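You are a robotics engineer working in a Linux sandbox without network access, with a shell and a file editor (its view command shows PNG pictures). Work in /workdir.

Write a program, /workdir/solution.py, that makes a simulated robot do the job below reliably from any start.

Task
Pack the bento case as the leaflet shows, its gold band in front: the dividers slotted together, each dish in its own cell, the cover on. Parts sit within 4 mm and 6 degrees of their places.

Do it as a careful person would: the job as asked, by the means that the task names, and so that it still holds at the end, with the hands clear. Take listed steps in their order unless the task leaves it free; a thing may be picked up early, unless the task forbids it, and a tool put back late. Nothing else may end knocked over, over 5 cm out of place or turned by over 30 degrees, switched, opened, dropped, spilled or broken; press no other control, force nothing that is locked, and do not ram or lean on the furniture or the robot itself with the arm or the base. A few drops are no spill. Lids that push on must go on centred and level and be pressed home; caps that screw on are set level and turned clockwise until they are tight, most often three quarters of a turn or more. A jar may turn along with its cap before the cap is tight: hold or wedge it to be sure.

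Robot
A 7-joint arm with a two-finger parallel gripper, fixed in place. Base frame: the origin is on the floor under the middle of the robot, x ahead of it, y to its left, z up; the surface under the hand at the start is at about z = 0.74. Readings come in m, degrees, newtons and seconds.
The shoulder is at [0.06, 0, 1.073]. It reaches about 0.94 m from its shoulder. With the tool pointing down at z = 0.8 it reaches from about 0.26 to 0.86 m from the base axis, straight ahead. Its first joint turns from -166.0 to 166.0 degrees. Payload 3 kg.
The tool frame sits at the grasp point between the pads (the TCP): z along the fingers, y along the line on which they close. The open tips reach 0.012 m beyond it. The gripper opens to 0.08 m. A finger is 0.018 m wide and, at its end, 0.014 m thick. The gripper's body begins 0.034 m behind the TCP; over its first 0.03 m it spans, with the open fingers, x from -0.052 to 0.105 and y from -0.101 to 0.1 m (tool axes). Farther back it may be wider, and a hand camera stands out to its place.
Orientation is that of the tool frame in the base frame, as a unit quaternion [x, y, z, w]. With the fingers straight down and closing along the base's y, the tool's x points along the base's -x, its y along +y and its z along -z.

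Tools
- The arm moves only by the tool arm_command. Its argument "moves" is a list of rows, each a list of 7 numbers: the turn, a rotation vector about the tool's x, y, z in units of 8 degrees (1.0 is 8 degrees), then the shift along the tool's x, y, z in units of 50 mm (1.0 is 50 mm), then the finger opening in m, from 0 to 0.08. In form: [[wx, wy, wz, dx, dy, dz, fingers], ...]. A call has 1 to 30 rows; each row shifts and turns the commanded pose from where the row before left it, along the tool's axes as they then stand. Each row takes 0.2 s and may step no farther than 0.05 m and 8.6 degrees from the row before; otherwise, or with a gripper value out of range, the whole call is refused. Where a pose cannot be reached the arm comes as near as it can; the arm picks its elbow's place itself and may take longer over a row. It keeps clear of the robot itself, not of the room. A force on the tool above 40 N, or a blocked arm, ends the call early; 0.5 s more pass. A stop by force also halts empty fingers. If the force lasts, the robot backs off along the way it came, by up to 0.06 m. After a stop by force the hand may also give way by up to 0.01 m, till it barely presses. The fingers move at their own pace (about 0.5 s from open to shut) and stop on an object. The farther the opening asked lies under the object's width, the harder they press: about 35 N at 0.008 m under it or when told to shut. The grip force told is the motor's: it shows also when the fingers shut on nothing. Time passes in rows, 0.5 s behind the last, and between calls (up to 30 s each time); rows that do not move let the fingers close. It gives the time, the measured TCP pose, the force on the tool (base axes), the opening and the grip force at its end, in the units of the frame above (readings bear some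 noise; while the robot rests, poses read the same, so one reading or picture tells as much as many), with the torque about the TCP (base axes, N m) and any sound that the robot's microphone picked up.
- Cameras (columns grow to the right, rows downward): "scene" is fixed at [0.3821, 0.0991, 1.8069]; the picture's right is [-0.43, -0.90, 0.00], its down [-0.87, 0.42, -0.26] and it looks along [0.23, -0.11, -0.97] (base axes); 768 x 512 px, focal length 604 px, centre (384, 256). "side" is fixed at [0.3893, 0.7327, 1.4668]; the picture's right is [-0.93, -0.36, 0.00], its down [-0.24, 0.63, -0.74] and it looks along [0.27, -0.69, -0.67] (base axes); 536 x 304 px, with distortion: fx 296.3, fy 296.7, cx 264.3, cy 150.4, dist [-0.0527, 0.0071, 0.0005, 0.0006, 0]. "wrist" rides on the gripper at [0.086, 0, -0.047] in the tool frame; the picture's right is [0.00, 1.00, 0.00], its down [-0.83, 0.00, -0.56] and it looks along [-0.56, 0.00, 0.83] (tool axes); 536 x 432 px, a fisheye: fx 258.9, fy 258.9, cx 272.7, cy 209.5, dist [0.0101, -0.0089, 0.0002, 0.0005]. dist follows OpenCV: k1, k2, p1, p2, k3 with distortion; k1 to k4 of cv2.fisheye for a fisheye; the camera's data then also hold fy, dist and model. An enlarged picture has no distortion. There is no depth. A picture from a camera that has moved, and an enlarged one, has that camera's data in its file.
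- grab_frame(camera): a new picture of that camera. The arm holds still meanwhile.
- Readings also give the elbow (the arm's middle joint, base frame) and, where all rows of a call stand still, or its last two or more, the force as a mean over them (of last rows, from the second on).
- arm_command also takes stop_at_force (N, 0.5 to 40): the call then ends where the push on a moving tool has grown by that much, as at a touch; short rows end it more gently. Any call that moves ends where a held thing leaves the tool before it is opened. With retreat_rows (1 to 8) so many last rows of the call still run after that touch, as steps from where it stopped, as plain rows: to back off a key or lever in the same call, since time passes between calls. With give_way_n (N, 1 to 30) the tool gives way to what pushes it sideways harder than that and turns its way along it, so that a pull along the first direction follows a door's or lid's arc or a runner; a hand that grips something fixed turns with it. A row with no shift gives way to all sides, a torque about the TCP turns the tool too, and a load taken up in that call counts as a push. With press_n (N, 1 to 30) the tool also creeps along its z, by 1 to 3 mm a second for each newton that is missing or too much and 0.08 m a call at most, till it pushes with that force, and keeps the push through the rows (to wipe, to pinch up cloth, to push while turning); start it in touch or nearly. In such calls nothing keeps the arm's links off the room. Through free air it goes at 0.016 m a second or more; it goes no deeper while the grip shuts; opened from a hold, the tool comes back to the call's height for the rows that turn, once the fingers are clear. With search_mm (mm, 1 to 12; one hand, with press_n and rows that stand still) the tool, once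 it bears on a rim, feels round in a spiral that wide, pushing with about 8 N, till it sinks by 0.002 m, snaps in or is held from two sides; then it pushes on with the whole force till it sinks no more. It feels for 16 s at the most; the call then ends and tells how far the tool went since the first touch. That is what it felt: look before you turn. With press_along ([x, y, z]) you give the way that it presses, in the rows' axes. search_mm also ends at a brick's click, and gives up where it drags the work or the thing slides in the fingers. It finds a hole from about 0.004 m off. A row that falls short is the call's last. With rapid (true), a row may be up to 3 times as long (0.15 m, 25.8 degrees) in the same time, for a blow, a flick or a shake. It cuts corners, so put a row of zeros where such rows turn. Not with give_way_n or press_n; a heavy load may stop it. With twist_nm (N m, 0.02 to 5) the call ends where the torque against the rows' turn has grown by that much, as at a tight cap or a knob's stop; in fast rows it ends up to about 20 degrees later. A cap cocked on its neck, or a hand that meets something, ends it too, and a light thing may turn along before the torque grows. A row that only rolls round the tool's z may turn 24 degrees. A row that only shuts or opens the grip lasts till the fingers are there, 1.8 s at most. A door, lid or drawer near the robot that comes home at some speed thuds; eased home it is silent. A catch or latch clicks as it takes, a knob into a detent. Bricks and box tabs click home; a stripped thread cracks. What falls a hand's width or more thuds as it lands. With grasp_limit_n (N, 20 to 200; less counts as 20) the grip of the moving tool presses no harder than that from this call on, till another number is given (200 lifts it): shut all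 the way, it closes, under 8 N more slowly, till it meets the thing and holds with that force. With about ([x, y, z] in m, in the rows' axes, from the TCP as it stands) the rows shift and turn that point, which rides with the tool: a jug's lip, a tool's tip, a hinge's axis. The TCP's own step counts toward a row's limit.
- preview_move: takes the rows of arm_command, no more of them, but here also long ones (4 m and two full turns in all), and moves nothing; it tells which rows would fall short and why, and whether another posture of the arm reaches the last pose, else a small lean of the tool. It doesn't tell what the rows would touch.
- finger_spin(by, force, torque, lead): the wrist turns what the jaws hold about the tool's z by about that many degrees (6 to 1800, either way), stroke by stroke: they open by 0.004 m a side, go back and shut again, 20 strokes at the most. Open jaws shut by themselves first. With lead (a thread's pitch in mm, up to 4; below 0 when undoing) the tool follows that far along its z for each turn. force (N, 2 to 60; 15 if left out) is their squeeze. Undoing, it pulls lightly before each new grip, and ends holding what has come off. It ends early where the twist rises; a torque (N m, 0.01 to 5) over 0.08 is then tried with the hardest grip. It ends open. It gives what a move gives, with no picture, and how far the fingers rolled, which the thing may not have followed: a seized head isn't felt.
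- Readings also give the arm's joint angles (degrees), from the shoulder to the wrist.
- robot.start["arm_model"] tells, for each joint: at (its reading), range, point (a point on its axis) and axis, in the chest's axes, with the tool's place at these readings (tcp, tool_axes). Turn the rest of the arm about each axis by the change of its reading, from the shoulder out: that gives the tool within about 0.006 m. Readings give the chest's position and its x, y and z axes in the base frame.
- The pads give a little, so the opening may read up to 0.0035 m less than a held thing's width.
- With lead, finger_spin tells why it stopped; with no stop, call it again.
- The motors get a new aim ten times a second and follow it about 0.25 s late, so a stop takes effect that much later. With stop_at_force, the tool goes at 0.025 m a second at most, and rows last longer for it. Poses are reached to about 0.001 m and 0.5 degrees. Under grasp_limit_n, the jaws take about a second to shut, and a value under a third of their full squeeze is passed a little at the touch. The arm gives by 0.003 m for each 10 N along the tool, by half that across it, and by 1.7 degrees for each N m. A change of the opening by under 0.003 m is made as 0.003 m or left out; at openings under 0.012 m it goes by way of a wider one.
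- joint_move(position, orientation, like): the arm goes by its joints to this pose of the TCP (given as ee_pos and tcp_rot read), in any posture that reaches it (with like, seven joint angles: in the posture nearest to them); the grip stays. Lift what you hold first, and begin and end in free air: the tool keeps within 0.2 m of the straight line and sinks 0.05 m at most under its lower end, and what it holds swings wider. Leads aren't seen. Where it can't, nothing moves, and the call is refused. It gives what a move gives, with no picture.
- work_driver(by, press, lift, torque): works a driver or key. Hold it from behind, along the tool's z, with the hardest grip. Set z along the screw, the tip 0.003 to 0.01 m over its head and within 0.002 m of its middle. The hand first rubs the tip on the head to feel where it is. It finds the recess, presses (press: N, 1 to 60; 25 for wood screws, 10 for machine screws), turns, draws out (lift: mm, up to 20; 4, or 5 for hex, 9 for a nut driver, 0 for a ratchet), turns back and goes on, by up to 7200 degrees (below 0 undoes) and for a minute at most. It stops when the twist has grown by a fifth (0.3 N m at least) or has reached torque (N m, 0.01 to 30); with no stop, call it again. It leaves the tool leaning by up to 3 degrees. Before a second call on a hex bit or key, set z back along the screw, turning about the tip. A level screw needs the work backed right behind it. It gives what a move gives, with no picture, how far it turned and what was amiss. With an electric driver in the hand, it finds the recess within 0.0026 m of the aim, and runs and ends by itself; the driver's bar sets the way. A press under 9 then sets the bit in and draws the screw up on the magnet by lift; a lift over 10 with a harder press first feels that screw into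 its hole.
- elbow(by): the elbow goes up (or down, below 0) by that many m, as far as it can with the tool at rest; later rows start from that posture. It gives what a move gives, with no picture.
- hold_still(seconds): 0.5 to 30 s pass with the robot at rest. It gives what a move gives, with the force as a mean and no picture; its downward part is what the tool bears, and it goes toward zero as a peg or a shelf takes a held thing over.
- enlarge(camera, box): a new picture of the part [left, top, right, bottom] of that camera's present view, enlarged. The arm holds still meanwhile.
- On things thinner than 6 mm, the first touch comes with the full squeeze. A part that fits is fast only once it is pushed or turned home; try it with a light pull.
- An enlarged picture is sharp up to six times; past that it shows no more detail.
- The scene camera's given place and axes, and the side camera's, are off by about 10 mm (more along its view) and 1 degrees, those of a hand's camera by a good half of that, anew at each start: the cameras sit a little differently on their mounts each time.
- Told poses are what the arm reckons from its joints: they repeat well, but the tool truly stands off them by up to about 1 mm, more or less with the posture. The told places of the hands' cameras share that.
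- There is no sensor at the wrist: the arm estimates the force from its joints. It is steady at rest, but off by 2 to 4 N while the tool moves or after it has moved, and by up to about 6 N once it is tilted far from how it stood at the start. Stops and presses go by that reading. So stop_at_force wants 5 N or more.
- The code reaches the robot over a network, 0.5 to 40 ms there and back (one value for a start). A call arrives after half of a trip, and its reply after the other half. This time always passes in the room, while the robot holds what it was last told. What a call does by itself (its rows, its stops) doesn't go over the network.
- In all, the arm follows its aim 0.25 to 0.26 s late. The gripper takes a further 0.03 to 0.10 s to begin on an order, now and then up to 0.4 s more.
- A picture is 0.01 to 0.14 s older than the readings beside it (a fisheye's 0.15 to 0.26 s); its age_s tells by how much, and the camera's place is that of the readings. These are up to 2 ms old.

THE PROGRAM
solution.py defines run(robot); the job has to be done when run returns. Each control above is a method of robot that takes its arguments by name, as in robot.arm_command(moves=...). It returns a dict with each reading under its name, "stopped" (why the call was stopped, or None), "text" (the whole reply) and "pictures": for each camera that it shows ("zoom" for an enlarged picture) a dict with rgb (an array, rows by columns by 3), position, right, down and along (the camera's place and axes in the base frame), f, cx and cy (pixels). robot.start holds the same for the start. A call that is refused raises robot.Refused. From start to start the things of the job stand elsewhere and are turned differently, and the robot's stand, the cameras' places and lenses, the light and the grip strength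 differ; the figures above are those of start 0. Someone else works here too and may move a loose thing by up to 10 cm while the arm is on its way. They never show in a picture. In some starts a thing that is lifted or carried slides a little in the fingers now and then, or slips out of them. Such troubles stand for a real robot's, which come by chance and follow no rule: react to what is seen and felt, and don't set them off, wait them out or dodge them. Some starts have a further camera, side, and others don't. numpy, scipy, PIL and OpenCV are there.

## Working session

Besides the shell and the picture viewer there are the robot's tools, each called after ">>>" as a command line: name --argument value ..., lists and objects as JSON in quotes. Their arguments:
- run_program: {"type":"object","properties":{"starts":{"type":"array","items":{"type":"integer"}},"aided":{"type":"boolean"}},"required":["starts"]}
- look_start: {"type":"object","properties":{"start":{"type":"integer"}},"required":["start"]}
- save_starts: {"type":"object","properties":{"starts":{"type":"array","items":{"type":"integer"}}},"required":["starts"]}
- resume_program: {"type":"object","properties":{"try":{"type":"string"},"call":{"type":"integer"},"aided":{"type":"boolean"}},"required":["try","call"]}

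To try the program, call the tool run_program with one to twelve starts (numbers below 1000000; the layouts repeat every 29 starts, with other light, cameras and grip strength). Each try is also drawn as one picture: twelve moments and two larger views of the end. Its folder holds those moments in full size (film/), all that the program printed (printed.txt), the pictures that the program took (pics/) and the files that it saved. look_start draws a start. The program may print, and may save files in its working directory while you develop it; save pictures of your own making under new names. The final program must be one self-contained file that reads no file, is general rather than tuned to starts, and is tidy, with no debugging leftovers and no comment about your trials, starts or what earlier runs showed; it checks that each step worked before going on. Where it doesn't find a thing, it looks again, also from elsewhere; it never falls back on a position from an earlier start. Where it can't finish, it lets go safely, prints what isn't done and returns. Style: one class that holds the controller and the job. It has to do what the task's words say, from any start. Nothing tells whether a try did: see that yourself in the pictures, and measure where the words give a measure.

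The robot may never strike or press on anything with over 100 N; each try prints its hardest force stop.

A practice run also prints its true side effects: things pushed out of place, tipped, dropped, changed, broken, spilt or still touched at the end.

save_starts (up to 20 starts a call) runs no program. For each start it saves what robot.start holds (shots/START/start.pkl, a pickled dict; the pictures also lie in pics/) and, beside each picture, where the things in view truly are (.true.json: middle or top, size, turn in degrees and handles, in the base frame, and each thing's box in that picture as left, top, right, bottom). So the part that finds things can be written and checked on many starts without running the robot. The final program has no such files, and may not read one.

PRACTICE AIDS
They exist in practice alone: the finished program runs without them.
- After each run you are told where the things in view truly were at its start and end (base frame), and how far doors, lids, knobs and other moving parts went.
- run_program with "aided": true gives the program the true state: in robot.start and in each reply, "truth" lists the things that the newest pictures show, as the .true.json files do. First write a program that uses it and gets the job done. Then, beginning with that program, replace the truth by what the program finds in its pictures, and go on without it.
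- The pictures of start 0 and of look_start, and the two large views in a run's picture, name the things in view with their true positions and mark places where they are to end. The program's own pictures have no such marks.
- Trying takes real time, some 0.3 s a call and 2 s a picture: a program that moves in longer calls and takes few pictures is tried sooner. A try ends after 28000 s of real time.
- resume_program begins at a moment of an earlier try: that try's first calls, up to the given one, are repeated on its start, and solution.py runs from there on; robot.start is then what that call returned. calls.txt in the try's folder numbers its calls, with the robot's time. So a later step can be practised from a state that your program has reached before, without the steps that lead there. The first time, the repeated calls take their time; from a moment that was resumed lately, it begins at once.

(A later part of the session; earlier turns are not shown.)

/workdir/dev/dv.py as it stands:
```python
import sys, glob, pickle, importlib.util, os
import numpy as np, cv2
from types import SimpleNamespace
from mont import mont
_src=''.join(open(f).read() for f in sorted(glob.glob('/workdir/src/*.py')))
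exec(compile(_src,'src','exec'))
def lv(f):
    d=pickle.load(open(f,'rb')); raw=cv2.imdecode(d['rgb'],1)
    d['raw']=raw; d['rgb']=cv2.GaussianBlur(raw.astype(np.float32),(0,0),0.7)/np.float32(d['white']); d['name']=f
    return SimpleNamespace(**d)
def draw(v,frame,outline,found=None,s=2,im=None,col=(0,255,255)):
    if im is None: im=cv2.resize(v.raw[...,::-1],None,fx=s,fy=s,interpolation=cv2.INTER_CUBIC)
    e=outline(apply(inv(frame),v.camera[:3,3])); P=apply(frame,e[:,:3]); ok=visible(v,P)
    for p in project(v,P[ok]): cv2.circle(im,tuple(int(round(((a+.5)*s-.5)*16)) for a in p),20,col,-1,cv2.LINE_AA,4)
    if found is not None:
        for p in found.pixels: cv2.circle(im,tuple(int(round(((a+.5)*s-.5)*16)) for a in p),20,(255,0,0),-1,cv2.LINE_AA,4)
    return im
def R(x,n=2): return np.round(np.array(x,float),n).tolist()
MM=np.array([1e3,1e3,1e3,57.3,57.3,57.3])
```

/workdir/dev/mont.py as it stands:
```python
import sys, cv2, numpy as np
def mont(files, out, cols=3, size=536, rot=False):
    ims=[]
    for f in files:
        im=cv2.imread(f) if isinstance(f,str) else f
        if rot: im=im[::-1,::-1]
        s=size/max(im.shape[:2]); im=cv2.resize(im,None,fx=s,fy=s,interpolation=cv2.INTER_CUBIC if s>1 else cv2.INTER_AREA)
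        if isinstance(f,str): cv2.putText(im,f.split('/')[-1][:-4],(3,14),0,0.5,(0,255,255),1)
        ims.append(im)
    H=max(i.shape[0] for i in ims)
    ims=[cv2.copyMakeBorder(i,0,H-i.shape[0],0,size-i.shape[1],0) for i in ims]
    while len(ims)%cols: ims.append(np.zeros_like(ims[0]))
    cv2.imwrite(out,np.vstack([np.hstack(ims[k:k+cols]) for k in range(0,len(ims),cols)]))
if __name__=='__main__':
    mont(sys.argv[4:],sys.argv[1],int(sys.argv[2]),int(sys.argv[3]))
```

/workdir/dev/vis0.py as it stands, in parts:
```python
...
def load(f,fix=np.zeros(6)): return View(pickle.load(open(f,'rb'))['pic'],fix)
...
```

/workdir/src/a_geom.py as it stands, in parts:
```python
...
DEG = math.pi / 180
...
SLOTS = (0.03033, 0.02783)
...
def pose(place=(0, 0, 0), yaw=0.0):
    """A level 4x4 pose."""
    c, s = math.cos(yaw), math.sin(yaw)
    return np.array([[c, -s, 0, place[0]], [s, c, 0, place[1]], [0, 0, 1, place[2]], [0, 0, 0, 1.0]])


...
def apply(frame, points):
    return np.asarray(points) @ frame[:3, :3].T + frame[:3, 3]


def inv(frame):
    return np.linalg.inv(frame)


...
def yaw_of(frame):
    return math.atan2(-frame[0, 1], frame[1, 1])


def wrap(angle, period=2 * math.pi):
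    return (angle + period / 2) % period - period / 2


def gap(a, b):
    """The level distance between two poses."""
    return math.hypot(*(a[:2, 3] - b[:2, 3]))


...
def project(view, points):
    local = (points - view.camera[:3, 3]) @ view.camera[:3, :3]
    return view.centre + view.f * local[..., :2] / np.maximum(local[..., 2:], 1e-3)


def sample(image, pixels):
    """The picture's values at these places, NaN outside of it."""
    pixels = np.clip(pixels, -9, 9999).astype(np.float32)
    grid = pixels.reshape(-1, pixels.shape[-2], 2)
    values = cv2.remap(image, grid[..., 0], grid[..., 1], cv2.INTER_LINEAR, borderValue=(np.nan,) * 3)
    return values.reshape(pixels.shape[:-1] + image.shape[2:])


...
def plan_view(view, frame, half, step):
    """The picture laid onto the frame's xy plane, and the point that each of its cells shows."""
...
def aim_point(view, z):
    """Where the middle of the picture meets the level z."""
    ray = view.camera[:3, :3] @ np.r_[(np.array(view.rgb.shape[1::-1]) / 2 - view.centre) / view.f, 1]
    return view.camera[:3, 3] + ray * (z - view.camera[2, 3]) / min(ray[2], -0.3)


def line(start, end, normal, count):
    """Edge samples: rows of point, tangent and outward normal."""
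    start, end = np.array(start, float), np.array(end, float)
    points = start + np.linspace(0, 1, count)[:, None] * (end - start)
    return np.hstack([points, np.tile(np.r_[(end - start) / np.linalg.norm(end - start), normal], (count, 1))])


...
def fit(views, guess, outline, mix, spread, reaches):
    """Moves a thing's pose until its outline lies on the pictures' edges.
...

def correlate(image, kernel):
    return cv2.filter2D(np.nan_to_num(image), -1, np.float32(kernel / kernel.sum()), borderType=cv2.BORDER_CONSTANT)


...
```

View /workdir/tmp/a.png

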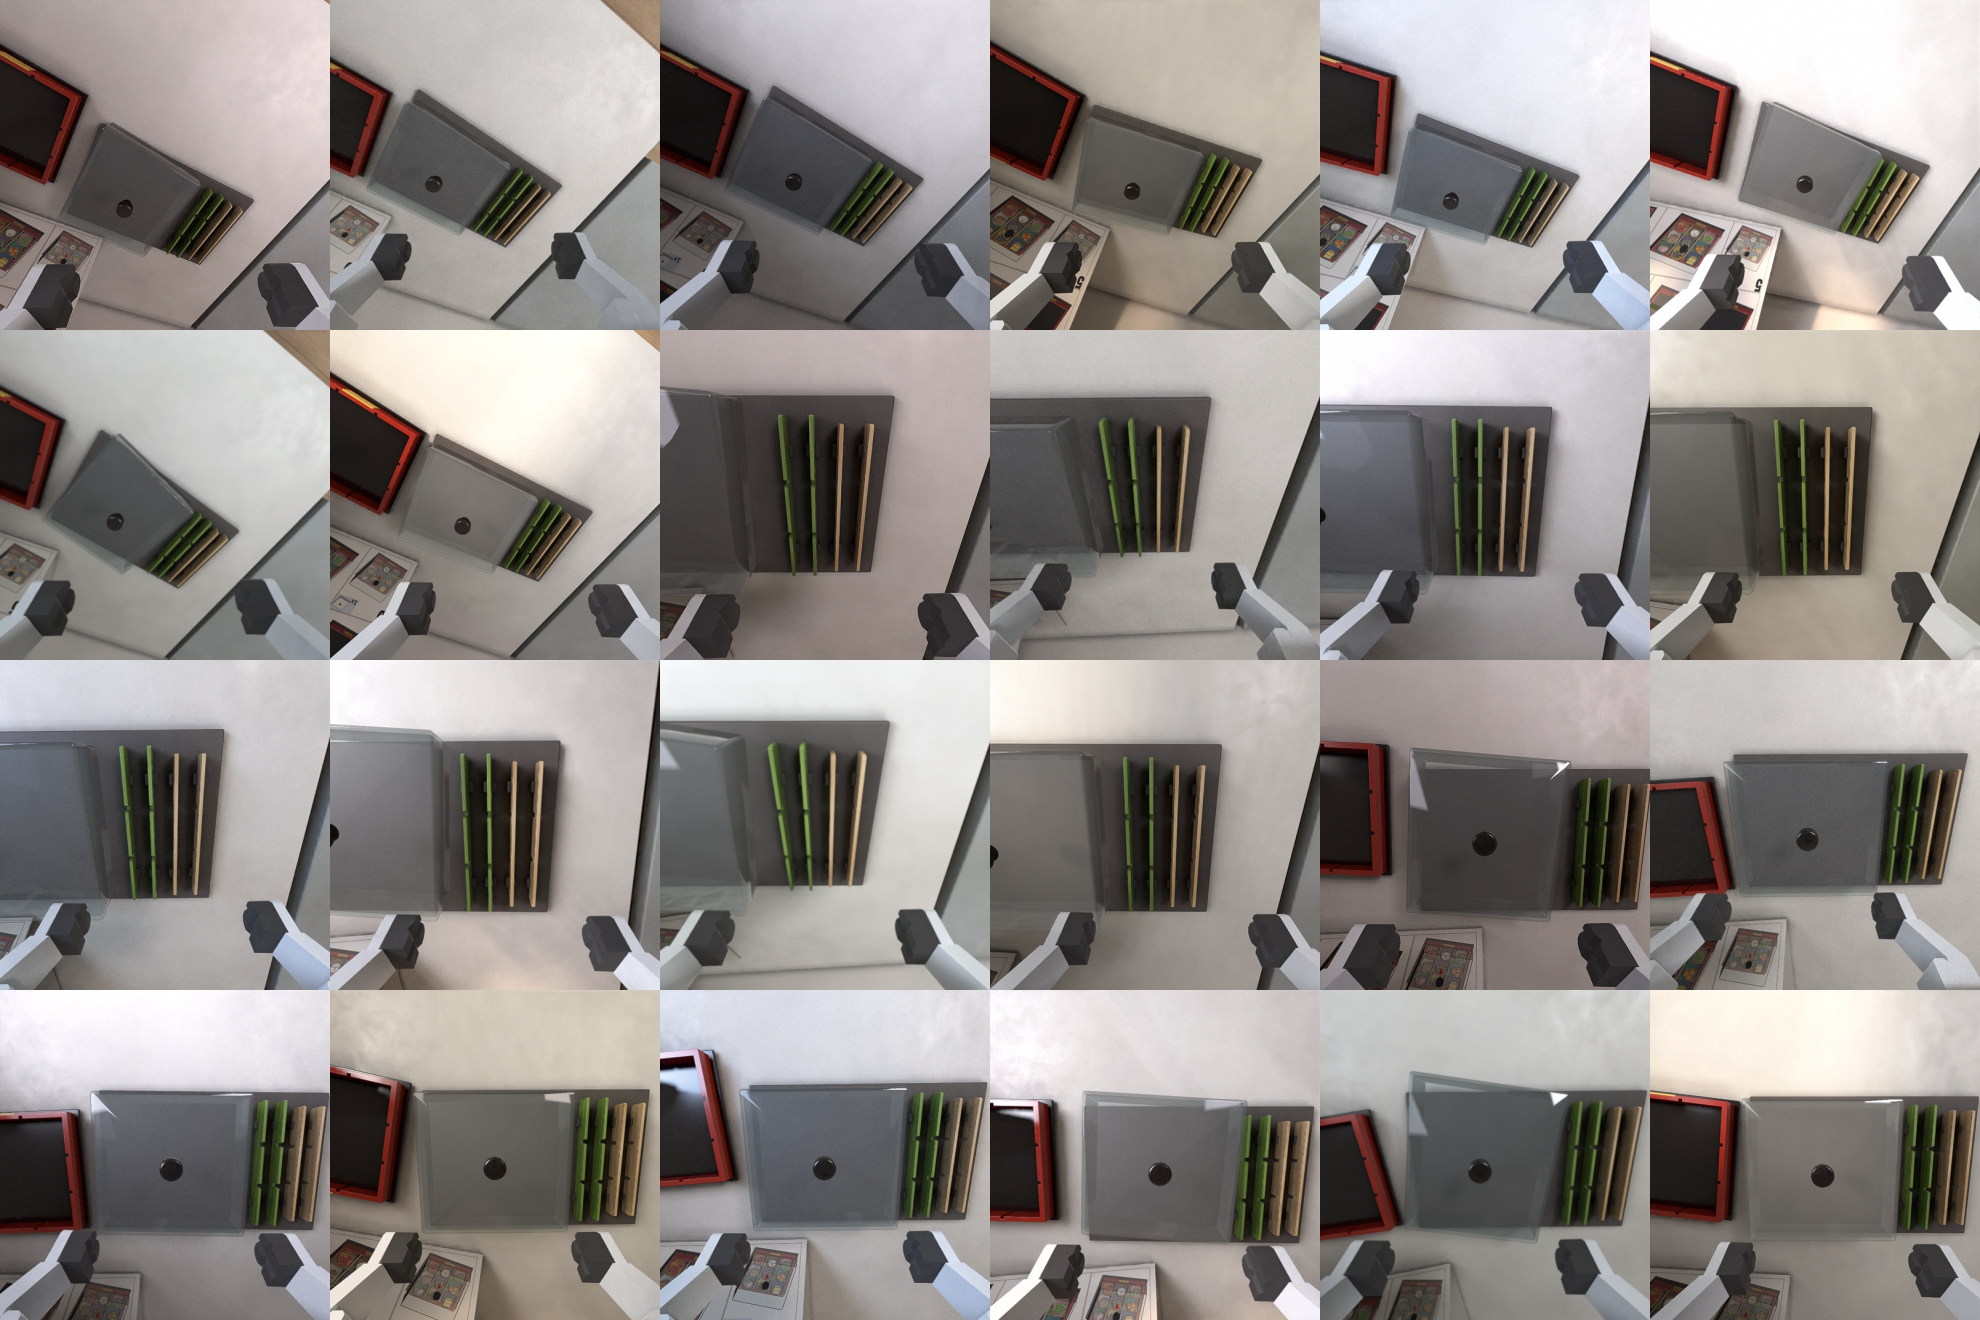

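```bash
cd /workdir; cat > src/a_parts.py <<'E'


# ---------------------------------------------------------------- the dividers

# A divider's frame lies in the middle of its top, x along it.
DIVIDER_TOP, DIVIDER_HEIGHT, DIVIDER_HALF = 0.033, 0.024, 0.002
DIVIDER_LENGTH = {'green': 0.1846, 'pale': 0.1696}
YELLOWISH = (0, 1, -1)


def divider_outline(kind):
    """The edges of a divider's top; the green ones are notched there."""
    end = DIVIDER_LENGTH[kind] / 2
    sides = np.vstack([line((0.002 - end, s * DIVIDER_HALF, 0), (end - 0.002, s * DIVIDER_HALF, 0), s * Y, 70)
                       for s in (-1, 1)])
    if kind == 'green':
        sides = sides[np.abs(np.abs(sides[:, 0]) - SLOTS[0]) > 0.006]

    def outline(eye):
        ends = [line((s * end, -0.0007, 0), (s * end, 0.0007, 0), s * X, 6) for s in (-1, 1)]
        return np.vstack([sides, *ends])

    return outline


def spot_dividers(view, table, kind, half=0.3):
    """Upright dividers of that kind in the picture as (score, pose), the best first."""
    step, end = 0.0015, DIVIDER_LENGTH[kind] / 2
    rgb, points = plan_view(view, pose(aim_point(view, table + DIVIDER_TOP)), half, step)
    red, green, blue = np.nan_to_num(rgb).transpose(2, 0, 1)
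    tint = green - red if kind == 'green' else red - green
    hue = np.clip(np.minimum(2 * tint, green - blue) / (green + 20) * 8 - 0.4, 0, 1)
    ridge = hue * np.clip(3 * green / (cv2.dilate(green, np.ones((11, 11))) + 1) - 1.7, 0, 1)
    grid = np.stack([*np.meshgrid(*[np.arange(-70, 71) * step] * 2), np.zeros((141, 141))], -1)
    yaws, scores = np.arange(0, 180, 1.5) * DEG, []
    for yaw in yaws:
        along, across = np.abs(apply(pose(yaw=-yaw), grid)[..., :2]).transpose(2, 0, 1)
        middle, flanks = ((along < end) * np.exp(-((across - d) / 0.0015) ** 2) for d in (0, 0.011))
        kernel = middle / middle.sum() - flanks / flanks.sum()
        scores.append(cv2.filter2D(np.float32(ridge), -1, np.float32(kernel), borderType=cv2.BORDER_CONSTANT))
    score, turn, found = np.max(scores, 0), np.argmax(scores, 0), []
    while score.max() > 0.4:
        cell = np.unravel_index(score.argmax(), score.shape)
        found.append((score[cell], pose(points[cell], yaws[turn[cell]])))
        score[(np.abs(apply(inv(found[-1][1]), points)[..., :2]) < (2 * end, 0.015)).all(-1)] = 0
    return found
E
cd dev; cat > t3.py <<'E'
from dv import *
import time
for d in sorted(glob.glob('/workdir/runs/010_*')):
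  T=pickle.load(open(d+'/truth.pkl','rb'))
  for tag in ('sweep1','rack','cover0','sweep0','tray','cal'):
    v=lv(sorted(glob.glob(d+f'/v*_{tag}.pkl'))[0]); out=[]
    t0=time.time()
    for kind in ('green','pale'):
        D=[pose((*t['centre'][:2],.773),t['yaw']*DEG) for t in T if kind+' divider' in t['name']]
        for s,p in spot_dividers(v,v.table,kind):
            t=min(D,key=lambda q:gap(p,q)); e=inv(t)@p
            o=f"{kind[0]} {s:.2f} ({e[0,3]*1e3:.0f},{e[1,3]*1e3:.1f},{wrap(yaw_of(e),np.pi)/DEG:.1f})"
            if tag=='rack':
                p,s=fit([v],p,divider_outline(kind),YELLOWISH,[.005,.003,1e-4,1e-4,1e-4,.03],(6,3,2)); e=inv(t)@p
                o+=f"->{s:.2f} ({e[0,3]*1e3:.1f},{e[1,3]*1e3:.1f},{wrap(yaw_of(e),np.pi)/DEG:.1f})"
            out.append(o)
    if out or tag in ('sweep1','rack'): print(d[-3:],tag,' | '.join(out),round(time.time()-t0,1))
E
python t3.py
```

```text
rt0 sweep1 g 0.68 (-1,-2.1,0.5) | g 0.66 (-12,-1.0,0.5) | p 0.67 (-2,-2.1,0.5) | p 0.51 (-1,-2.1,0.5) 2.6
rt0 rack g 0.74 (-12,0.8,0.5)->0.80 (-12.0,0.5,0.2) | g 0.72 (-15,0.7,0.5)->0.81 (-14.5,0.3,0.1) | p 0.81 (-2,-0.4,0.5)->0.96 (1.0,-0.5,0.1) | p 0.80 (-0,-0.3,0.5)->0.91 (0.1,-0.3,0.1) 2.6
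rt0 cover0 g 0.73 (-3,-1.8,0.5) | g 0.71 (-2,-1.7,0.5) | p 0.66 (8,-2.9,0.5) | p 0.52 (2,-3.1,0.5) 2.5
rt0 cal g 0.53 (-12,11.1,0.5) | g 0.50 (-0,10.0,0.5) 3.5
t11 sweep1 g 0.76 (-6,-1.0,1.0) | g 0.74 (-3,-1.1,1.0) | p 0.78 (-1,-1.3,1.0) | p 0.71 (-2,-2.4,1.0) 2.6
t11 rack g 0.71 (-3,0.2,-0.5)->0.99 (-1.3,0.2,0.3) | g 0.71 (-1,-0.0,-0.5)->0.98 (-1.3,0.0,0.3) | p 0.79 (-0,-1.4,1.0)->0.98 (-1.0,-1.1,0.2) | p 0.77 (-2,-0.4,1.0)->0.90 (-3.4,-0.2,0.3) 2.6
t11 cover0 g 0.74 (-5,-1.7,1.0) | g 0.73 (-3,-1.9,1.0) | p 0.79 (1,-2.0,1.0) | p 0.63 (-0,-3.1,1.0) 2.6
t11 cal p 0.41 (-5,-538.3,2.5) 3.1
t15 sweep1 g 0.76 (-7,-0.3,0.0) | g 0.72 (-6,-0.2,0.0) | p 0.70 (-0,-1.4,0.0) | p 0.67 (0,-1.4,0.0) | p 0.40 (9,-332.9,3.0) 2.5
t15 rack g 0.77 (-1,1.2,0.0)->0.95 (-0.8,1.1,0.4) | g 0.76 (-6,0.9,0.0)->0.95 (-1.4,0.7,0.3) | p 0.83 (-0,-0.3,0.0)->0.93 (-0.0,0.1,0.3) | p 0.79 (2,-0.2,0.0)->0.81 (0.5,0.3,0.3) 2.5
t15 cover0 g 0.72 (-2,-0.6,0.0) | g 0.70 (-2,-0.6,0.0) | p 0.66 (-4,-0.7,0.0) | p 0.65 (-3,-0.6,0.0) 2.4
t16 sweep1 g 0.80 (-4,-0.6,1.0) | g 0.75 (-3,-0.7,1.0) | p 0.77 (-1,-1.1,-0.5) | p 0.77 (0,-0.2,1.0) | p 0.71 (-39,-339.5,-12.5) 2.8
t16 rack g 0.74 (1,1.5,1.0)->0.94 (0.4,1.6,0.2) | g 0.72 (-6,1.0,-0.5)->0.95 (-1.1,1.1,0.1) | p 0.84 (4,0.6,-0.5)->0.80 (0.7,0.9,-0.0) | p 0.81 (-0,0.2,-0.5)->0.72 (0.4,0.3,0.1) 2.9
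t16 cover0 g 0.76 (-3,-0.9,1.0) | g 0.73 (-2,-1.0,-0.5) | p 0.76 (3,-0.7,-0.5) | p 0.73 (1,-1.4,-0.5) | p 0.49 (-14,-344.6,-12.5) 2.6
t16 sweep0 p 0.45 (-133,-434.4,77.5) 2.5
t16 tray p 0.47 (-54,-535.0,-11.0) 2.4
t16 cal p 0.61 (-512,-755.4,82.0) | p 0.52 (-146,-664.4,-5.0) | p 0.45 (-145,-799.3,-6.5) | p 0.44 (-97,-653.1,10.0) | p 0.42 (-91,-528.3,-12.5) 2.4
rt2 sweep1 g 0.77 (-6,-0.5,1.0) | g 0.72 (-4,-0.5,1.0) | p 0.74 (-5,-0.5,1.0) | p 0.70 (-5,-0.5,1.0) | p 0.58 (-64,-343.6,2.5) 2.6
rt2 rack g 0.76 (-1,-0.9,1.0)->0.95 (0.3,-0.7,0.7) | g 0.76 (-1,-0.9,1.0)->0.94 (0.2,-0.5,0.7) | p 0.80 (-2,-0.9,1.0)->0.95 (-0.7,-1.4,0.6) | p 0.76 (-2,-0.9,1.0)->0.96 (-0.8,-1.2,0.7) 2.6
rt2 cover0 g 0.71 (-2,-1.3,1.0) | g 0.70 (-4,-1.4,1.0) | p 0.67 (-3,-2.8,1.0) | p 0.66 (-3,-1.3,1.0) 2.5
rt2 sweep0 p 0.51 (-65,-538.5,5.5) 2.5
t20 sweep1 g 0.77 (-6,-0.8,-0.5) | g 0.70 (-1,-0.4,-0.5) | p 0.71 (-2,-0.5,-0.5) | p 0.69 (-32,-354.4,-0.5) | p 0.66 (-2,-0.5,-0.5) 2.7
t20 rack g 0.78 (-1,1.1,-0.5)->0.95 (-1.9,1.3,-0.1) | g 0.75 (-3,1.0,-0.5)->0.95 (-1.9,0.9,-0.1) | p 0.86 (0,-0.3,-0.5)->0.88 (0.3,0.2,-0.2) | p 0.75 (4,-0.0,-0.5)->0.80 (0.1,0.4,-0.1) 2.6
t20 cover0 g 0.79 (-3,-1.4,-0.5) | g 0.75 (1,-1.1,-0.5) | p 0.74 (-3,-1.4,-0.5) | p 0.73 (-1,-1.2,-0.5) | p 0.41 (-22,-354.5,-0.5) 2.6
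t20 cal g 0.79 (-7,8.8,4.0) | g 0.45 (0,-8.7,1.0) | p 0.53 (-34,-344.9,-0.5) | p 0.41 (50,-435.3,88.0) 2.6
t23 sweep1 g 0.82 (-5,0.8,1.0) | g 0.81 (-4,0.5,1.0) | p 0.89 (-4,0.2,1.0) | p 0.64 (-4,0.5,1.0) 2.5
t23 rack g 0.77 (-2,0.9,1.0)->1.00 (-2.6,0.9,0.6) | g 0.75 (-2,0.5,1.0)->0.98 (-3.5,0.6,0.6) | p 0.83 (-4,0.3,1.0)->0.96 (-4.0,0.4,0.5) | p 0.81 (-3,-0.0,1.0)->0.88 (-4.6,0.0,0.6) 2.6
t23 cover0 g 0.80 (-6,-1.0,1.0) | g 0.79 (-4,-1.0,1.0) | p 0.87 (-3,-1.3,1.0) | p 0.68 (-2,-0.8,1.0) 2.5
t23 sweep0 p 0.44 (29,-540.2,8.5) 2.4
t23 cal p 0.41 (-340,-620.6,-84.5) | p 0.41 (-70,-465.7,-81.5) 2.4
rt8 sweep1 g 0.73 (-1,-0.4,1.0) | g 0.72 (-2,-0.3,1.0) | p 0.55 (-11,-333.2,-6.5) | p 0.45 (2,-0.5,1.0) | p 0.43 (-101,-387.1,82.0) 2.4
rt8 rack g 0.77 (0,0.7,1.0)->0.92 (1.3,0.6,0.4) | g 0.75 (1,0.7,1.0)->0.95 (1.1,0.3,0.4) | p 0.68 (-3,-0.7,1.0)->0.59 (0.6,-0.6,0.6) | p 0.66 (-2,-0.8,1.0)->0.72 (0.4,-0.2,0.2) 2.3
rt8 cover0 g 0.71 (1,-1.3,1.0) | g 0.70 (2,-1.3,1.0) | p 0.54 (-2,-2.6,1.0) | p 0.47 (-3,-2.6,1.0) | p 0.44 (1,-334.5,-6.5) 2.4
rt8 cal p 0.59 (-404,-602.3,83.5) | p 0.46 (-35,-511.6,-5.0) | p 0.43 (-95,-395.4,79.0) | p 0.42 (-398,-431.4,89.5) 3.9
```

```bash
cd /workdir/dev; cat > t4.py <<'E'
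from dv import *
for d in sorted(glob.glob('/workdir/runs/010_*')):
    T=pickle.load(open(d+'/truth.pkl','rb'))
    v=lv(sorted(glob.glob(d+f'/v*_rack.pkl'))[0]); out=[]
    for kind in ('green','pale'):
        for t in [t for t in T if kind+' divider' in t['name']][:1]:
            p=pose((*t['centre'][:2],.773),t['yaw']*DEG)
            p,s=fit([v],p,divider_outline(kind),YELLOWISH,[.005,.003,1e-4,1e-4,1e-4,.03],(6,3,2))
            out.append(np.median(sample(v.rgb,project(v,apply(p,np.array([[(x,0,0) for x in np.linspace(-.08,.08,30)]]))))[0],0))
    out.append(np.median(sample(v.rgb,project(v,apply(p,np.array([[(x,0.012,-.024) for x in np.linspace(-.08,.08,30)]]))))[0],0))
    v=lv(sorted(glob.glob(d+f'/v*_sweep1.pkl'))[0])
    out.append(np.nanmedian(sample(v.rgb,project(v,apply(v.case,np.array([[(s*.093,y,0) for y in np.linspace(-.08,.08,30) for s in (-1,1)]]))))[0],0))
    print(d[-3:],R(out,0))
E
python t4.py
```

```text
rt0 [[88.0, 108.0, 56.0], [146.0, 123.0, 94.0], [50.0, 47.0, 47.0], [98.0, 33.0, 27.0]]
t11 [[102.0, 126.0, 66.0], [169.0, 146.0, 112.0], [60.0, 57.0, 56.0], [109.0, 40.0, 34.0]]
t15 [[102.0, 127.0, 66.0], [172.0, 149.0, 114.0], [44.0, 41.0, 40.0], [81.0, 27.0, 23.0]]
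t16 [[104.0, 128.0, 64.0], [165.0, 142.0, 106.0], [38.0, 34.0, 31.0], [103.0, 31.0, 23.0]]
rt2 [[114.0, 138.0, 72.0], [185.0, 156.0, 118.0], [59.0, 52.0, 47.0], [146.0, 49.0, 40.0]]
t20 [[119.0, 145.0, 73.0], [189.0, 161.0, 124.0], [42.0, 37.0, 35.0], [161.0, 52.0, 42.0]]
t23 [[129.0, 155.0, 82.0], [202.0, 174.0, 136.0], [70.0, 65.0, 63.0], [90.0, 34.0, 28.0]]
rt8 [[87.0, 111.0, 59.0], [151.0, 131.0, 106.0], [47.0, 46.0, 48.0], [118.0, 42.0, 36.0]]
```

```bash
cd /workdir; python - <<'E'
s=open('src/a_parts.py').read()
s=s.replace("YELLOWISH = (0, 1, -1)","DIVIDER_COLOUR = {'green': (102, 127, 66), 'pale': (169, 146, 112)}\nYELLOWISH = (0, 1, -1)")
a=s.index("    red, green, blue"); b=s.index("    grid =")
s=s[:a]+'''    alike = likeness(rgb, DIVIDER_COLOUR[kind], 0.05)
    glow = np.float32(alike * np.nan_to_num(rgb[..., 1]))
    ridge = alike * np.clip(3 * glow / (cv2.dilate(glow, np.ones((11, 11))) + 1) - 1.7, 0, 1)
'''+s[b:]
open('src/a_parts.py','w').write(s)
s=open('src/a_geom.py').read()
s=s.replace('''def correlate(''','''def chroma(rgb):
    rgb = np.nan_to_num(np.asarray(rgb, np.float32)) + 2
    return rgb / rgb.sum(-1, keepdims=True)


def likeness(rgb, colour, tolerance):
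    """1 where the picture has that colour, however bright, falling to 0 beyond the tolerance."""
    return np.clip(1.6 - np.linalg.norm(chroma(rgb) - chroma(colour), axis=-1) / tolerance, 0, 1)


def correlate(''')
open('src/a_geom.py','w').write(s)
E
cd dev; python t3.py
```

```text
rt0 sweep1 g 0.57 (-1,-2.1,0.5) | g 0.56 (-2,-2.1,0.5) | p 0.77 (-1,-2.1,0.5) | p 0.76 (-1,-2.1,0.5) 2.9
rt0 rack g 0.75 (-5,1.0,0.5)->0.95 (-1.3,0.6,0.2) | g 0.72 (5,-0.1,0.5)->0.93 (-1.0,0.3,0.1) | p 0.85 (-0,-0.3,0.5)->0.96 (1.0,-0.5,0.1) | p 0.66 (-0,-0.3,0.5)->0.91 (0.1,-0.3,0.1) 3.0
rt0 cover0 g 0.65 (-3,-1.8,0.5) | g 0.63 (-2,-1.7,0.5) | p 0.72 (2,-3.1,0.5) | p 0.69 (-8,-2.0,0.5) 2.9
rt0 cal g 0.54 (2,10.1,0.5) | g 0.46 (-3,9.9,0.5) 2.8
t11 sweep1 g 0.71 (-6,-1.0,-0.5) | g 0.71 (-3,-1.1,1.0) | p 0.86 (-3,-1.5,1.0) | p 0.84 (1,-1.2,-0.5) | p 0.41 (-371,-82.5,-84.5) 2.9
t11 rack g 0.73 (-1,-0.0,1.0)->0.98 (-1.3,0.0,0.3) | g 0.73 (-1,0.3,1.0)->0.99 (-1.3,0.2,0.3) | p 0.83 (-0,-1.4,1.0)->0.98 (-1.0,-1.1,0.2) | p 0.81 (-2,-0.4,1.0)->0.90 (-3.4,-0.2,0.3) 2.9
t11 cover0 g 0.73 (2,-2.2,1.0) | g 0.71 (-1,-1.8,1.0) | p 0.86 (2,-3.0,1.0) | p 0.81 (1,-2.0,1.0) 2.9
t11 cal p 0.47 (56,-605.3,1.0) 2.9
t15 sweep1 g 0.77 (-4,-0.1,0.0) | g 0.71 (-5,-0.2,0.0) | p 0.76 (-0,-1.4,0.0) | p 0.70 (2,-1.3,0.0) 2.9
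t15 rack g 0.76 (-3,1.0,0.0)->0.95 (-1.5,0.7,0.3) | g 0.73 (0,1.2,0.0)->0.95 (1.4,1.1,0.4) | p 0.89 (-0,-0.3,0.0)->0.93 (-0.0,0.1,0.3) | p 0.72 (5,-0.0,0.0)->0.81 (0.5,0.3,0.3) 3.0
t15 cover0 g 0.72 (-2,-0.6,0.0) | g 0.68 (3,-1.8,0.0) | p 0.70 (-2,-0.6,0.0) | p 0.66 (-3,-0.6,0.0) 2.9
t15 sweep0 p 0.42 (86,-649.9,-6.0) 3.2
t15 cal p 0.53 (-371,-509.2,-85.5) | p 0.46 (-391,-555.3,-82.5) 3.4
t16 sweep1 g 0.80 (-4,-0.6,1.0) | g 0.70 (-5,-0.5,1.0) | p 0.79 (0,-0.2,-0.5) | p 0.78 (-1,-1.1,-0.5) | p 0.51 (-22,-316.1,-11.0) 3.5
t16 rack g 0.72 (5,1.0,-0.5)->0.95 (0.6,1.1,0.1) | g 0.71 (1,1.5,-0.5)->0.94 (0.4,1.6,0.2) | p 0.84 (-4,0.2,-0.5)->0.80 (0.7,0.9,-0.0) | p 0.78 (-2,0.4,-0.5)->0.72 (0.4,0.3,0.1) | p 0.76 (-1,-16.4,1.0)->0.00 (-0.9,-16.4,1.0) | p 0.70 (5,-39.9,1.0)->0.03 (4.9,-41.4,1.5) 4.2
t16 cover0 g 0.75 (-3,-0.9,1.0) | g 0.70 (6,-0.6,-0.5) | p 0.77 (3,-0.7,-0.5) | p 0.73 (1,-1.4,-0.5) | p 0.46 (6,-317.2,-11.0) 4.3
t16 sweep0 p 0.50 (-52,-600.3,-6.5) 4.0
t16 tray p 0.41 (168,-743.5,55.0) 3.9
t16 cal p 0.80 (-147,-799.1,-8.0) | p 0.63 (-92,-667.5,-3.5) | p 0.57 (-108,-574.4,-8.0) | p 0.56 (-131,-825.6,-8.0) | p 0.56 (-519,-831.6,83.5) | p 0.50 (25,-727.9,80.5) | p 0.50 (2,-897.2,82.0) | p 0.50 (-100,-746.6,-5.0) | p 0.50 (-381,-969.2,-8.0) | p 0.49 (-161,-1054.6,-8.0) | p 0.49 (-359,-949.6,-8.0) | p 0.48 (-161,-977.3,-8.0) | p 0.46 (-401,-992.1,-30.5) | p 0.44 (-228,-701.3,83.5) | p 0.42 (-152,-599.9,-8.0) | p 0.41 (-144,-726.8,-6.5) 3.6
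rt2 sweep1 g 0.79 (-6,-0.5,1.0) | g 0.72 (-4,-0.5,1.0) | p 0.73 (-4,-0.5,1.0) | p 0.70 (-4,-0.5,1.0) | p 0.55 (-61,-319.5,5.5) 3.0
rt2 rack g 0.75 (-3,-0.9,1.0)->0.95 (0.7,-0.7,0.7) | g 0.73 (-3,-0.9,1.0)->0.93 (-2.2,-0.5,0.7) | p 0.80 (-1,-0.9,1.0)->0.95 (-0.7,-1.4,0.6) | p 0.59 (-2,-0.9,1.0)->0.96 (-0.8,-1.2,0.7) | p 0.53 (-3,18.6,1.0)->0.45 (-2.6,18.1,0.7) 2.9
rt2 cover0 g 0.71 (-4,-2.9,1.0) | g 0.70 (-4,-1.4,1.0) | p 0.64 (-3,-2.8,1.0) | p 0.63 (-3,-1.3,1.0) | p 0.53 (-44,-315.6,5.5) 2.6
rt2 tray p 0.45 (-70,-914.3,-41.0) 3.1
rt2 cal p 0.57 (-446,-576.9,89.5) | p 0.43 (4,-651.5,5.5) 2.9
t20 sweep1 g 0.83 (-3,-0.6,-0.5) | g 0.70 (1,-0.3,-0.5) | p 0.75 (-2,-0.5,-0.5) | p 0.68 (-1,-0.4,-0.5) 3.2
t20 rack g 0.75 (-3,1.0,-0.5)->0.95 (-1.9,0.9,-0.1) | g 0.72 (2,1.3,-0.5)->0.95 (0.5,1.3,-0.1) | p 0.87 (-1,-0.4,-0.5)->0.88 (-0.0,0.2,-0.2) | p 0.75 (5,-15.0,-0.5)->0.00 (4.7,-15.0,-0.5) | p 0.71 (2,-37.8,-0.5)->0.00 (1.8,-37.8,-0.5) | p 0.65 (-10,0.5,-0.5)->0.71 (-9.9,0.4,-0.1) | p 0.45 (22,115.5,4.0)->0.02 (22.1,116.4,4.0) 3.5
t20 cover0 g 0.81 (-0,-1.1,-0.5) | g 0.76 (2,-1.0,-0.5) | p 0.74 (-3,-1.4,-0.5) | p 0.72 (-1,-1.2,-0.5) 3.3
t20 cal g 0.41 (-6,8.9,4.0) | p 0.46 (-52,-362.8,-0.5) 3.3
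t23 sweep1 g 0.83 (-7,0.6,1.0) | g 0.83 (-4,0.5,1.0) | p 0.94 (-6,1.5,1.0) | p 0.92 (-2,0.5,1.0) | p 0.45 (-373,-96.3,-81.5) 3.9
t23 rack g 0.77 (-2,0.9,1.0)->1.00 (-2.6,0.9,0.6) | g 0.76 (-11,0.4,1.0)->0.97 (-3.7,0.6,0.6) | p 0.88 (-4,0.3,1.0)->0.96 (-4.0,0.4,0.5) | p 0.85 (-3,-0.0,1.0)->0.88 (-4.6,0.0,0.6) 3.3
t23 cover0 g 0.80 (-4,-0.7,1.0) | g 0.79 (-4,-1.0,1.0) | p 0.90 (-2,-0.8,1.0) | p 0.88 (-3,-1.3,1.0) 3.4
t23 cal p 0.47 (82,-701.3,-23.0) | p 0.46 (-335,-607.2,-87.5) | p 0.42 (11,-707.9,-35.0) 2.6
rt8 sweep1 g 0.66 (-9,-1.6,1.0) | g 0.51 (1,-0.4,1.0) | p 0.65 (-3,-1.8,1.0) | p 0.63 (4,-0.5,1.0) 3.1
rt8 rack g 0.70 (-3,0.8,1.0)->0.92 (-0.9,0.6,0.4) | g 0.69 (3,0.6,1.0)->0.95 (1.2,0.3,0.4) | p 0.83 (-2,-0.8,1.0)->0.72 (0.4,-0.2,0.2) | p 0.68 (-4,-0.7,1.0)->0.57 (-0.2,-0.4,0.5) 3.6
rt8 cover0 g 0.62 (-1,-2.7,1.0) | g 0.61 (-3,-2.6,1.0) | p 0.69 (-1,-2.7,1.0) | p 0.67 (-4,-2.6,1.0) 3.5
rt8 cal p 0.63 (-393,-493.1,85.0) | p 0.52 (-2,-310.1,-8.0) | p 0.45 (-30,-538.8,-6.5) | p 0.45 (-411,-662.1,88.0) 2.6
```

```bash
cd /workdir; python - <<'E'
s=open('src/a_parts.py').read()
a=s.index("    alike ="); b=s.index("    grid =")
s=s[:a]+'''    light = np.nan_to_num(rgb[..., 1] - rgb[..., 2]) / np.percentile(view.rgb[..., 1], 80)
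    glow = np.float32(likeness(rgb, DIVIDER_COLOUR[kind], 0.06) * light)
    ridge = np.clip(2 * glow / np.maximum(cv2.dilate(glow, np.ones((11, 11))), 0.12) - 0.8, 0, 1)
'''+s[b:]
s=s.replace("np.arange(0, 180, 1.5)","np.arange(0, 180, 2)")
open('src/a_parts.py','w').write(s)
E
cd dev; sed -i 's/(6,3,2))/(10,5,2))/' t3.py; python t3.py
```

```text
rt0 sweep1 g 0.79 (-1,-2.1,0.0) | g 0.72 (-3,-2.2,0.0) | p 0.86 (1,-3.5,0.0) | p 0.85 (-2,-2.1,0.0) 2.0
rt0 rack g 0.84 (-3,1.1,0.0)->0.95 (0.8,0.6,0.2) | g 0.77 (4,-0.2,0.0)->0.95 (0.6,0.3,0.1) | p 0.87 (-0,-0.3,0.0)->0.91 (0.1,-0.3,0.1) | p 0.86 (-2,-0.4,0.0)->0.95 (1.0,-0.5,0.1) 1.9
rt0 cover0 g 0.74 (9,-2.8,0.0) | g 0.64 (-2,-1.7,0.0) | p 0.75 (-1,-3.2,0.0) | p 0.73 (1,-3.1,0.0) 2.3
rt0 cal g 0.77 (2,10.1,0.0) | g 0.56 (6,8.7,0.0) | p 0.70 (13,-15.0,0.0) | p 0.59 (16,-43.4,0.0) 2.3
t11 sweep1 g 0.88 (-3,-1.8,1.0) | g 0.85 (-5,-1.2,1.0) | p 0.90 (-3,-1.5,1.0) | p 0.89 (-2,-2.4,1.0) 2.5
t11 rack g 0.79 (-1,0.3,1.0)->0.99 (-1.3,0.2,0.3) | g 0.78 (-1,-0.0,1.0)->0.98 (-1.3,0.0,0.3) | p 0.86 (-3,-1.5,1.0)->0.98 (-1.2,-1.1,0.3) | p 0.83 (-2,-0.4,1.0)->0.90 (-3.4,-0.2,0.3) 2.9
t11 cover0 g 0.83 (0,-2.4,1.0) | g 0.80 (2,-2.6,1.0) | p 0.84 (1,-2.0,1.0) | p 0.83 (-0,-3.1,1.0) 2.8
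t15 sweep1 g 0.90 (-3,-1.6,1.0) | g 0.74 (-5,-1.7,1.0) | p 0.84 (-3,-1.6,1.0) | p 0.83 (-3,-1.6,1.0) 3.0
t15 rack g 0.76 (3,1.4,1.0)->0.95 (1.5,1.1,0.4) | g 0.76 (-3,1.0,1.0)->0.95 (0.7,0.7,0.3) | p 0.90 (-2,-0.4,1.0)->0.93 (0.0,0.1,0.3) | p 0.85 (2,-0.2,1.0)->0.80 (0.5,0.3,0.3) 3.0
t15 cover0 g 0.83 (-2,-2.1,1.0) | g 0.66 (1,-1.9,1.0) | p 0.79 (-1,-2.0,1.0) | p 0.78 (-0,-2.0,1.0) 2.9
t16 sweep1 g 0.92 (-1,-1.0,0.0) | g 0.77 (-0,-1.1,0.0) | p 0.83 (0,-2.8,0.0) | p 0.79 (-2,-3.0,2.0) 2.7
t16 rack g 0.82 (4,1.2,0.0)->0.95 (0.6,1.1,0.1) | g 0.82 (-2,1.9,0.0)->0.94 (0.4,1.6,0.2) | p 0.91 (-2,-0.0,0.0)->0.79 (0.7,0.9,-0.0) | p 0.90 (-0,0.2,0.0)->0.76 (0.4,0.2,0.2) 2.8
t16 cover0 g 0.86 (2,-1.5,0.0) | g 0.71 (-0,-1.2,0.0) | p 0.70 (0,-1.8,0.0) | p 0.66 (1,-2.9,0.0) 2.7
t16 cal p 0.63 (-111,-575.5,-8.0) | p 0.49 (-160,-664.0,-4.0) | p 0.46 (-237,-1043.9,-8.0) | p 0.45 (23,-726.0,82.0) 2.8
rt2 sweep1 g 0.88 (-6,-0.5,1.0) | g 0.80 (-6,-2.0,1.0) | p 0.88 (-4,-0.5,1.0) | p 0.86 (-5,-2.0,1.0) 2.8
rt2 rack g 0.81 (-3,0.6,1.0)->0.94 (0.1,-0.5,0.7) | g 0.80 (-3,-0.9,1.0)->0.95 (0.2,-0.7,0.7) | p 0.85 (-2,-0.9,1.0)->0.96 (-0.7,-1.2,0.7) | p 0.83 (-2,-0.9,1.0)->0.95 (-0.7,-1.4,0.6) 2.8
rt2 cover0 g 0.81 (-4,-2.9,1.0) | g 0.65 (-4,-2.9,1.0) | p 0.79 (-3,-2.8,1.0) | p 0.78 (-3,-2.8,1.0) 2.9
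rt2 tray p 0.48 (-73,-912.9,-39.0) | p 0.44 (180,-806.4,61.0) 2.8
rt2 cal p 0.50 (-446,-575.4,87.0) 2.9
t20 sweep1 g 0.92 (-1,-2.0,0.0) | g 0.76 (-2,-2.0,0.0) | p 0.77 (-1,-1.9,0.0) | p 0.76 (-1,-2.0,0.0) 2.9
t20 rack g 0.82 (-3,1.0,0.0)->0.95 (0.6,0.9,-0.1) | g 0.79 (3,1.4,0.0)->0.95 (0.5,1.3,-0.1) | p 0.92 (-1,-0.4,0.0)->0.88 (0.0,0.2,-0.2) | p 0.88 (2,-0.1,0.0)->0.76 (0.2,0.3,-0.1) 3.0
t20 cover0 g 0.89 (1,-2.5,0.0) | g 0.70 (-2,-1.3,0.0) | p 0.74 (-0,-2.6,0.0) | p 0.71 (0,-2.6,0.0) 2.8
t20 cal g 0.72 (-4,7.5,2.0) 2.7
t23 sweep1 g 0.88 (-8,-0.6,0.0) | g 0.86 (-7,0.3,0.0) | p 0.89 (-3,-0.7,0.0) | p 0.87 (-3,-0.4,0.0) 2.7
t23 rack g 0.81 (-8,1.3,0.0)->0.95 (-2.7,0.9,0.6) | g 0.80 (-9,0.7,0.0)->0.98 (-3.6,0.6,0.6) | p 0.89 (-6,0.0,0.0)->0.95 (-4.0,0.4,0.5) | p 0.86 (-3,-0.0,0.0)->0.88 (-4.6,0.0,0.6) 2.7
t23 cover0 g 0.83 (-3,-1.6,0.0) | g 0.82 (-6,-1.3,0.0) | p 0.85 (-3,-1.3,0.0) | p 0.85 (-4,-1.0,0.0) 2.7
rt8 sweep1 g 0.89 (-1,-1.9,0.0) | g 0.71 (-3,-1.8,0.0) | p 0.62 (-1,-1.9,0.0) | p 0.53 (-4,-3.3,0.0) 2.7
rt8 rack g 0.81 (-3,0.8,0.0)->0.92 (1.3,0.6,0.4) | g 0.76 (3,0.6,0.0)->0.95 (1.2,0.3,0.4) | p 0.86 (1,-0.9,0.0)->0.73 (0.4,-0.2,0.2) | p 0.86 (-3,-0.7,0.0)->0.58 (0.6,-0.4,0.5) 2.7
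rt8 cover0 g 0.82 (-1,-4.2,2.0) | g 0.73 (1,-2.8,2.0) | p 0.68 (-1,-2.7,0.0) | p 0.60 (2,-2.8,0.0) 2.6
rt8 cal p 0.51 (-390,-446.7,86.0) 2.5
```

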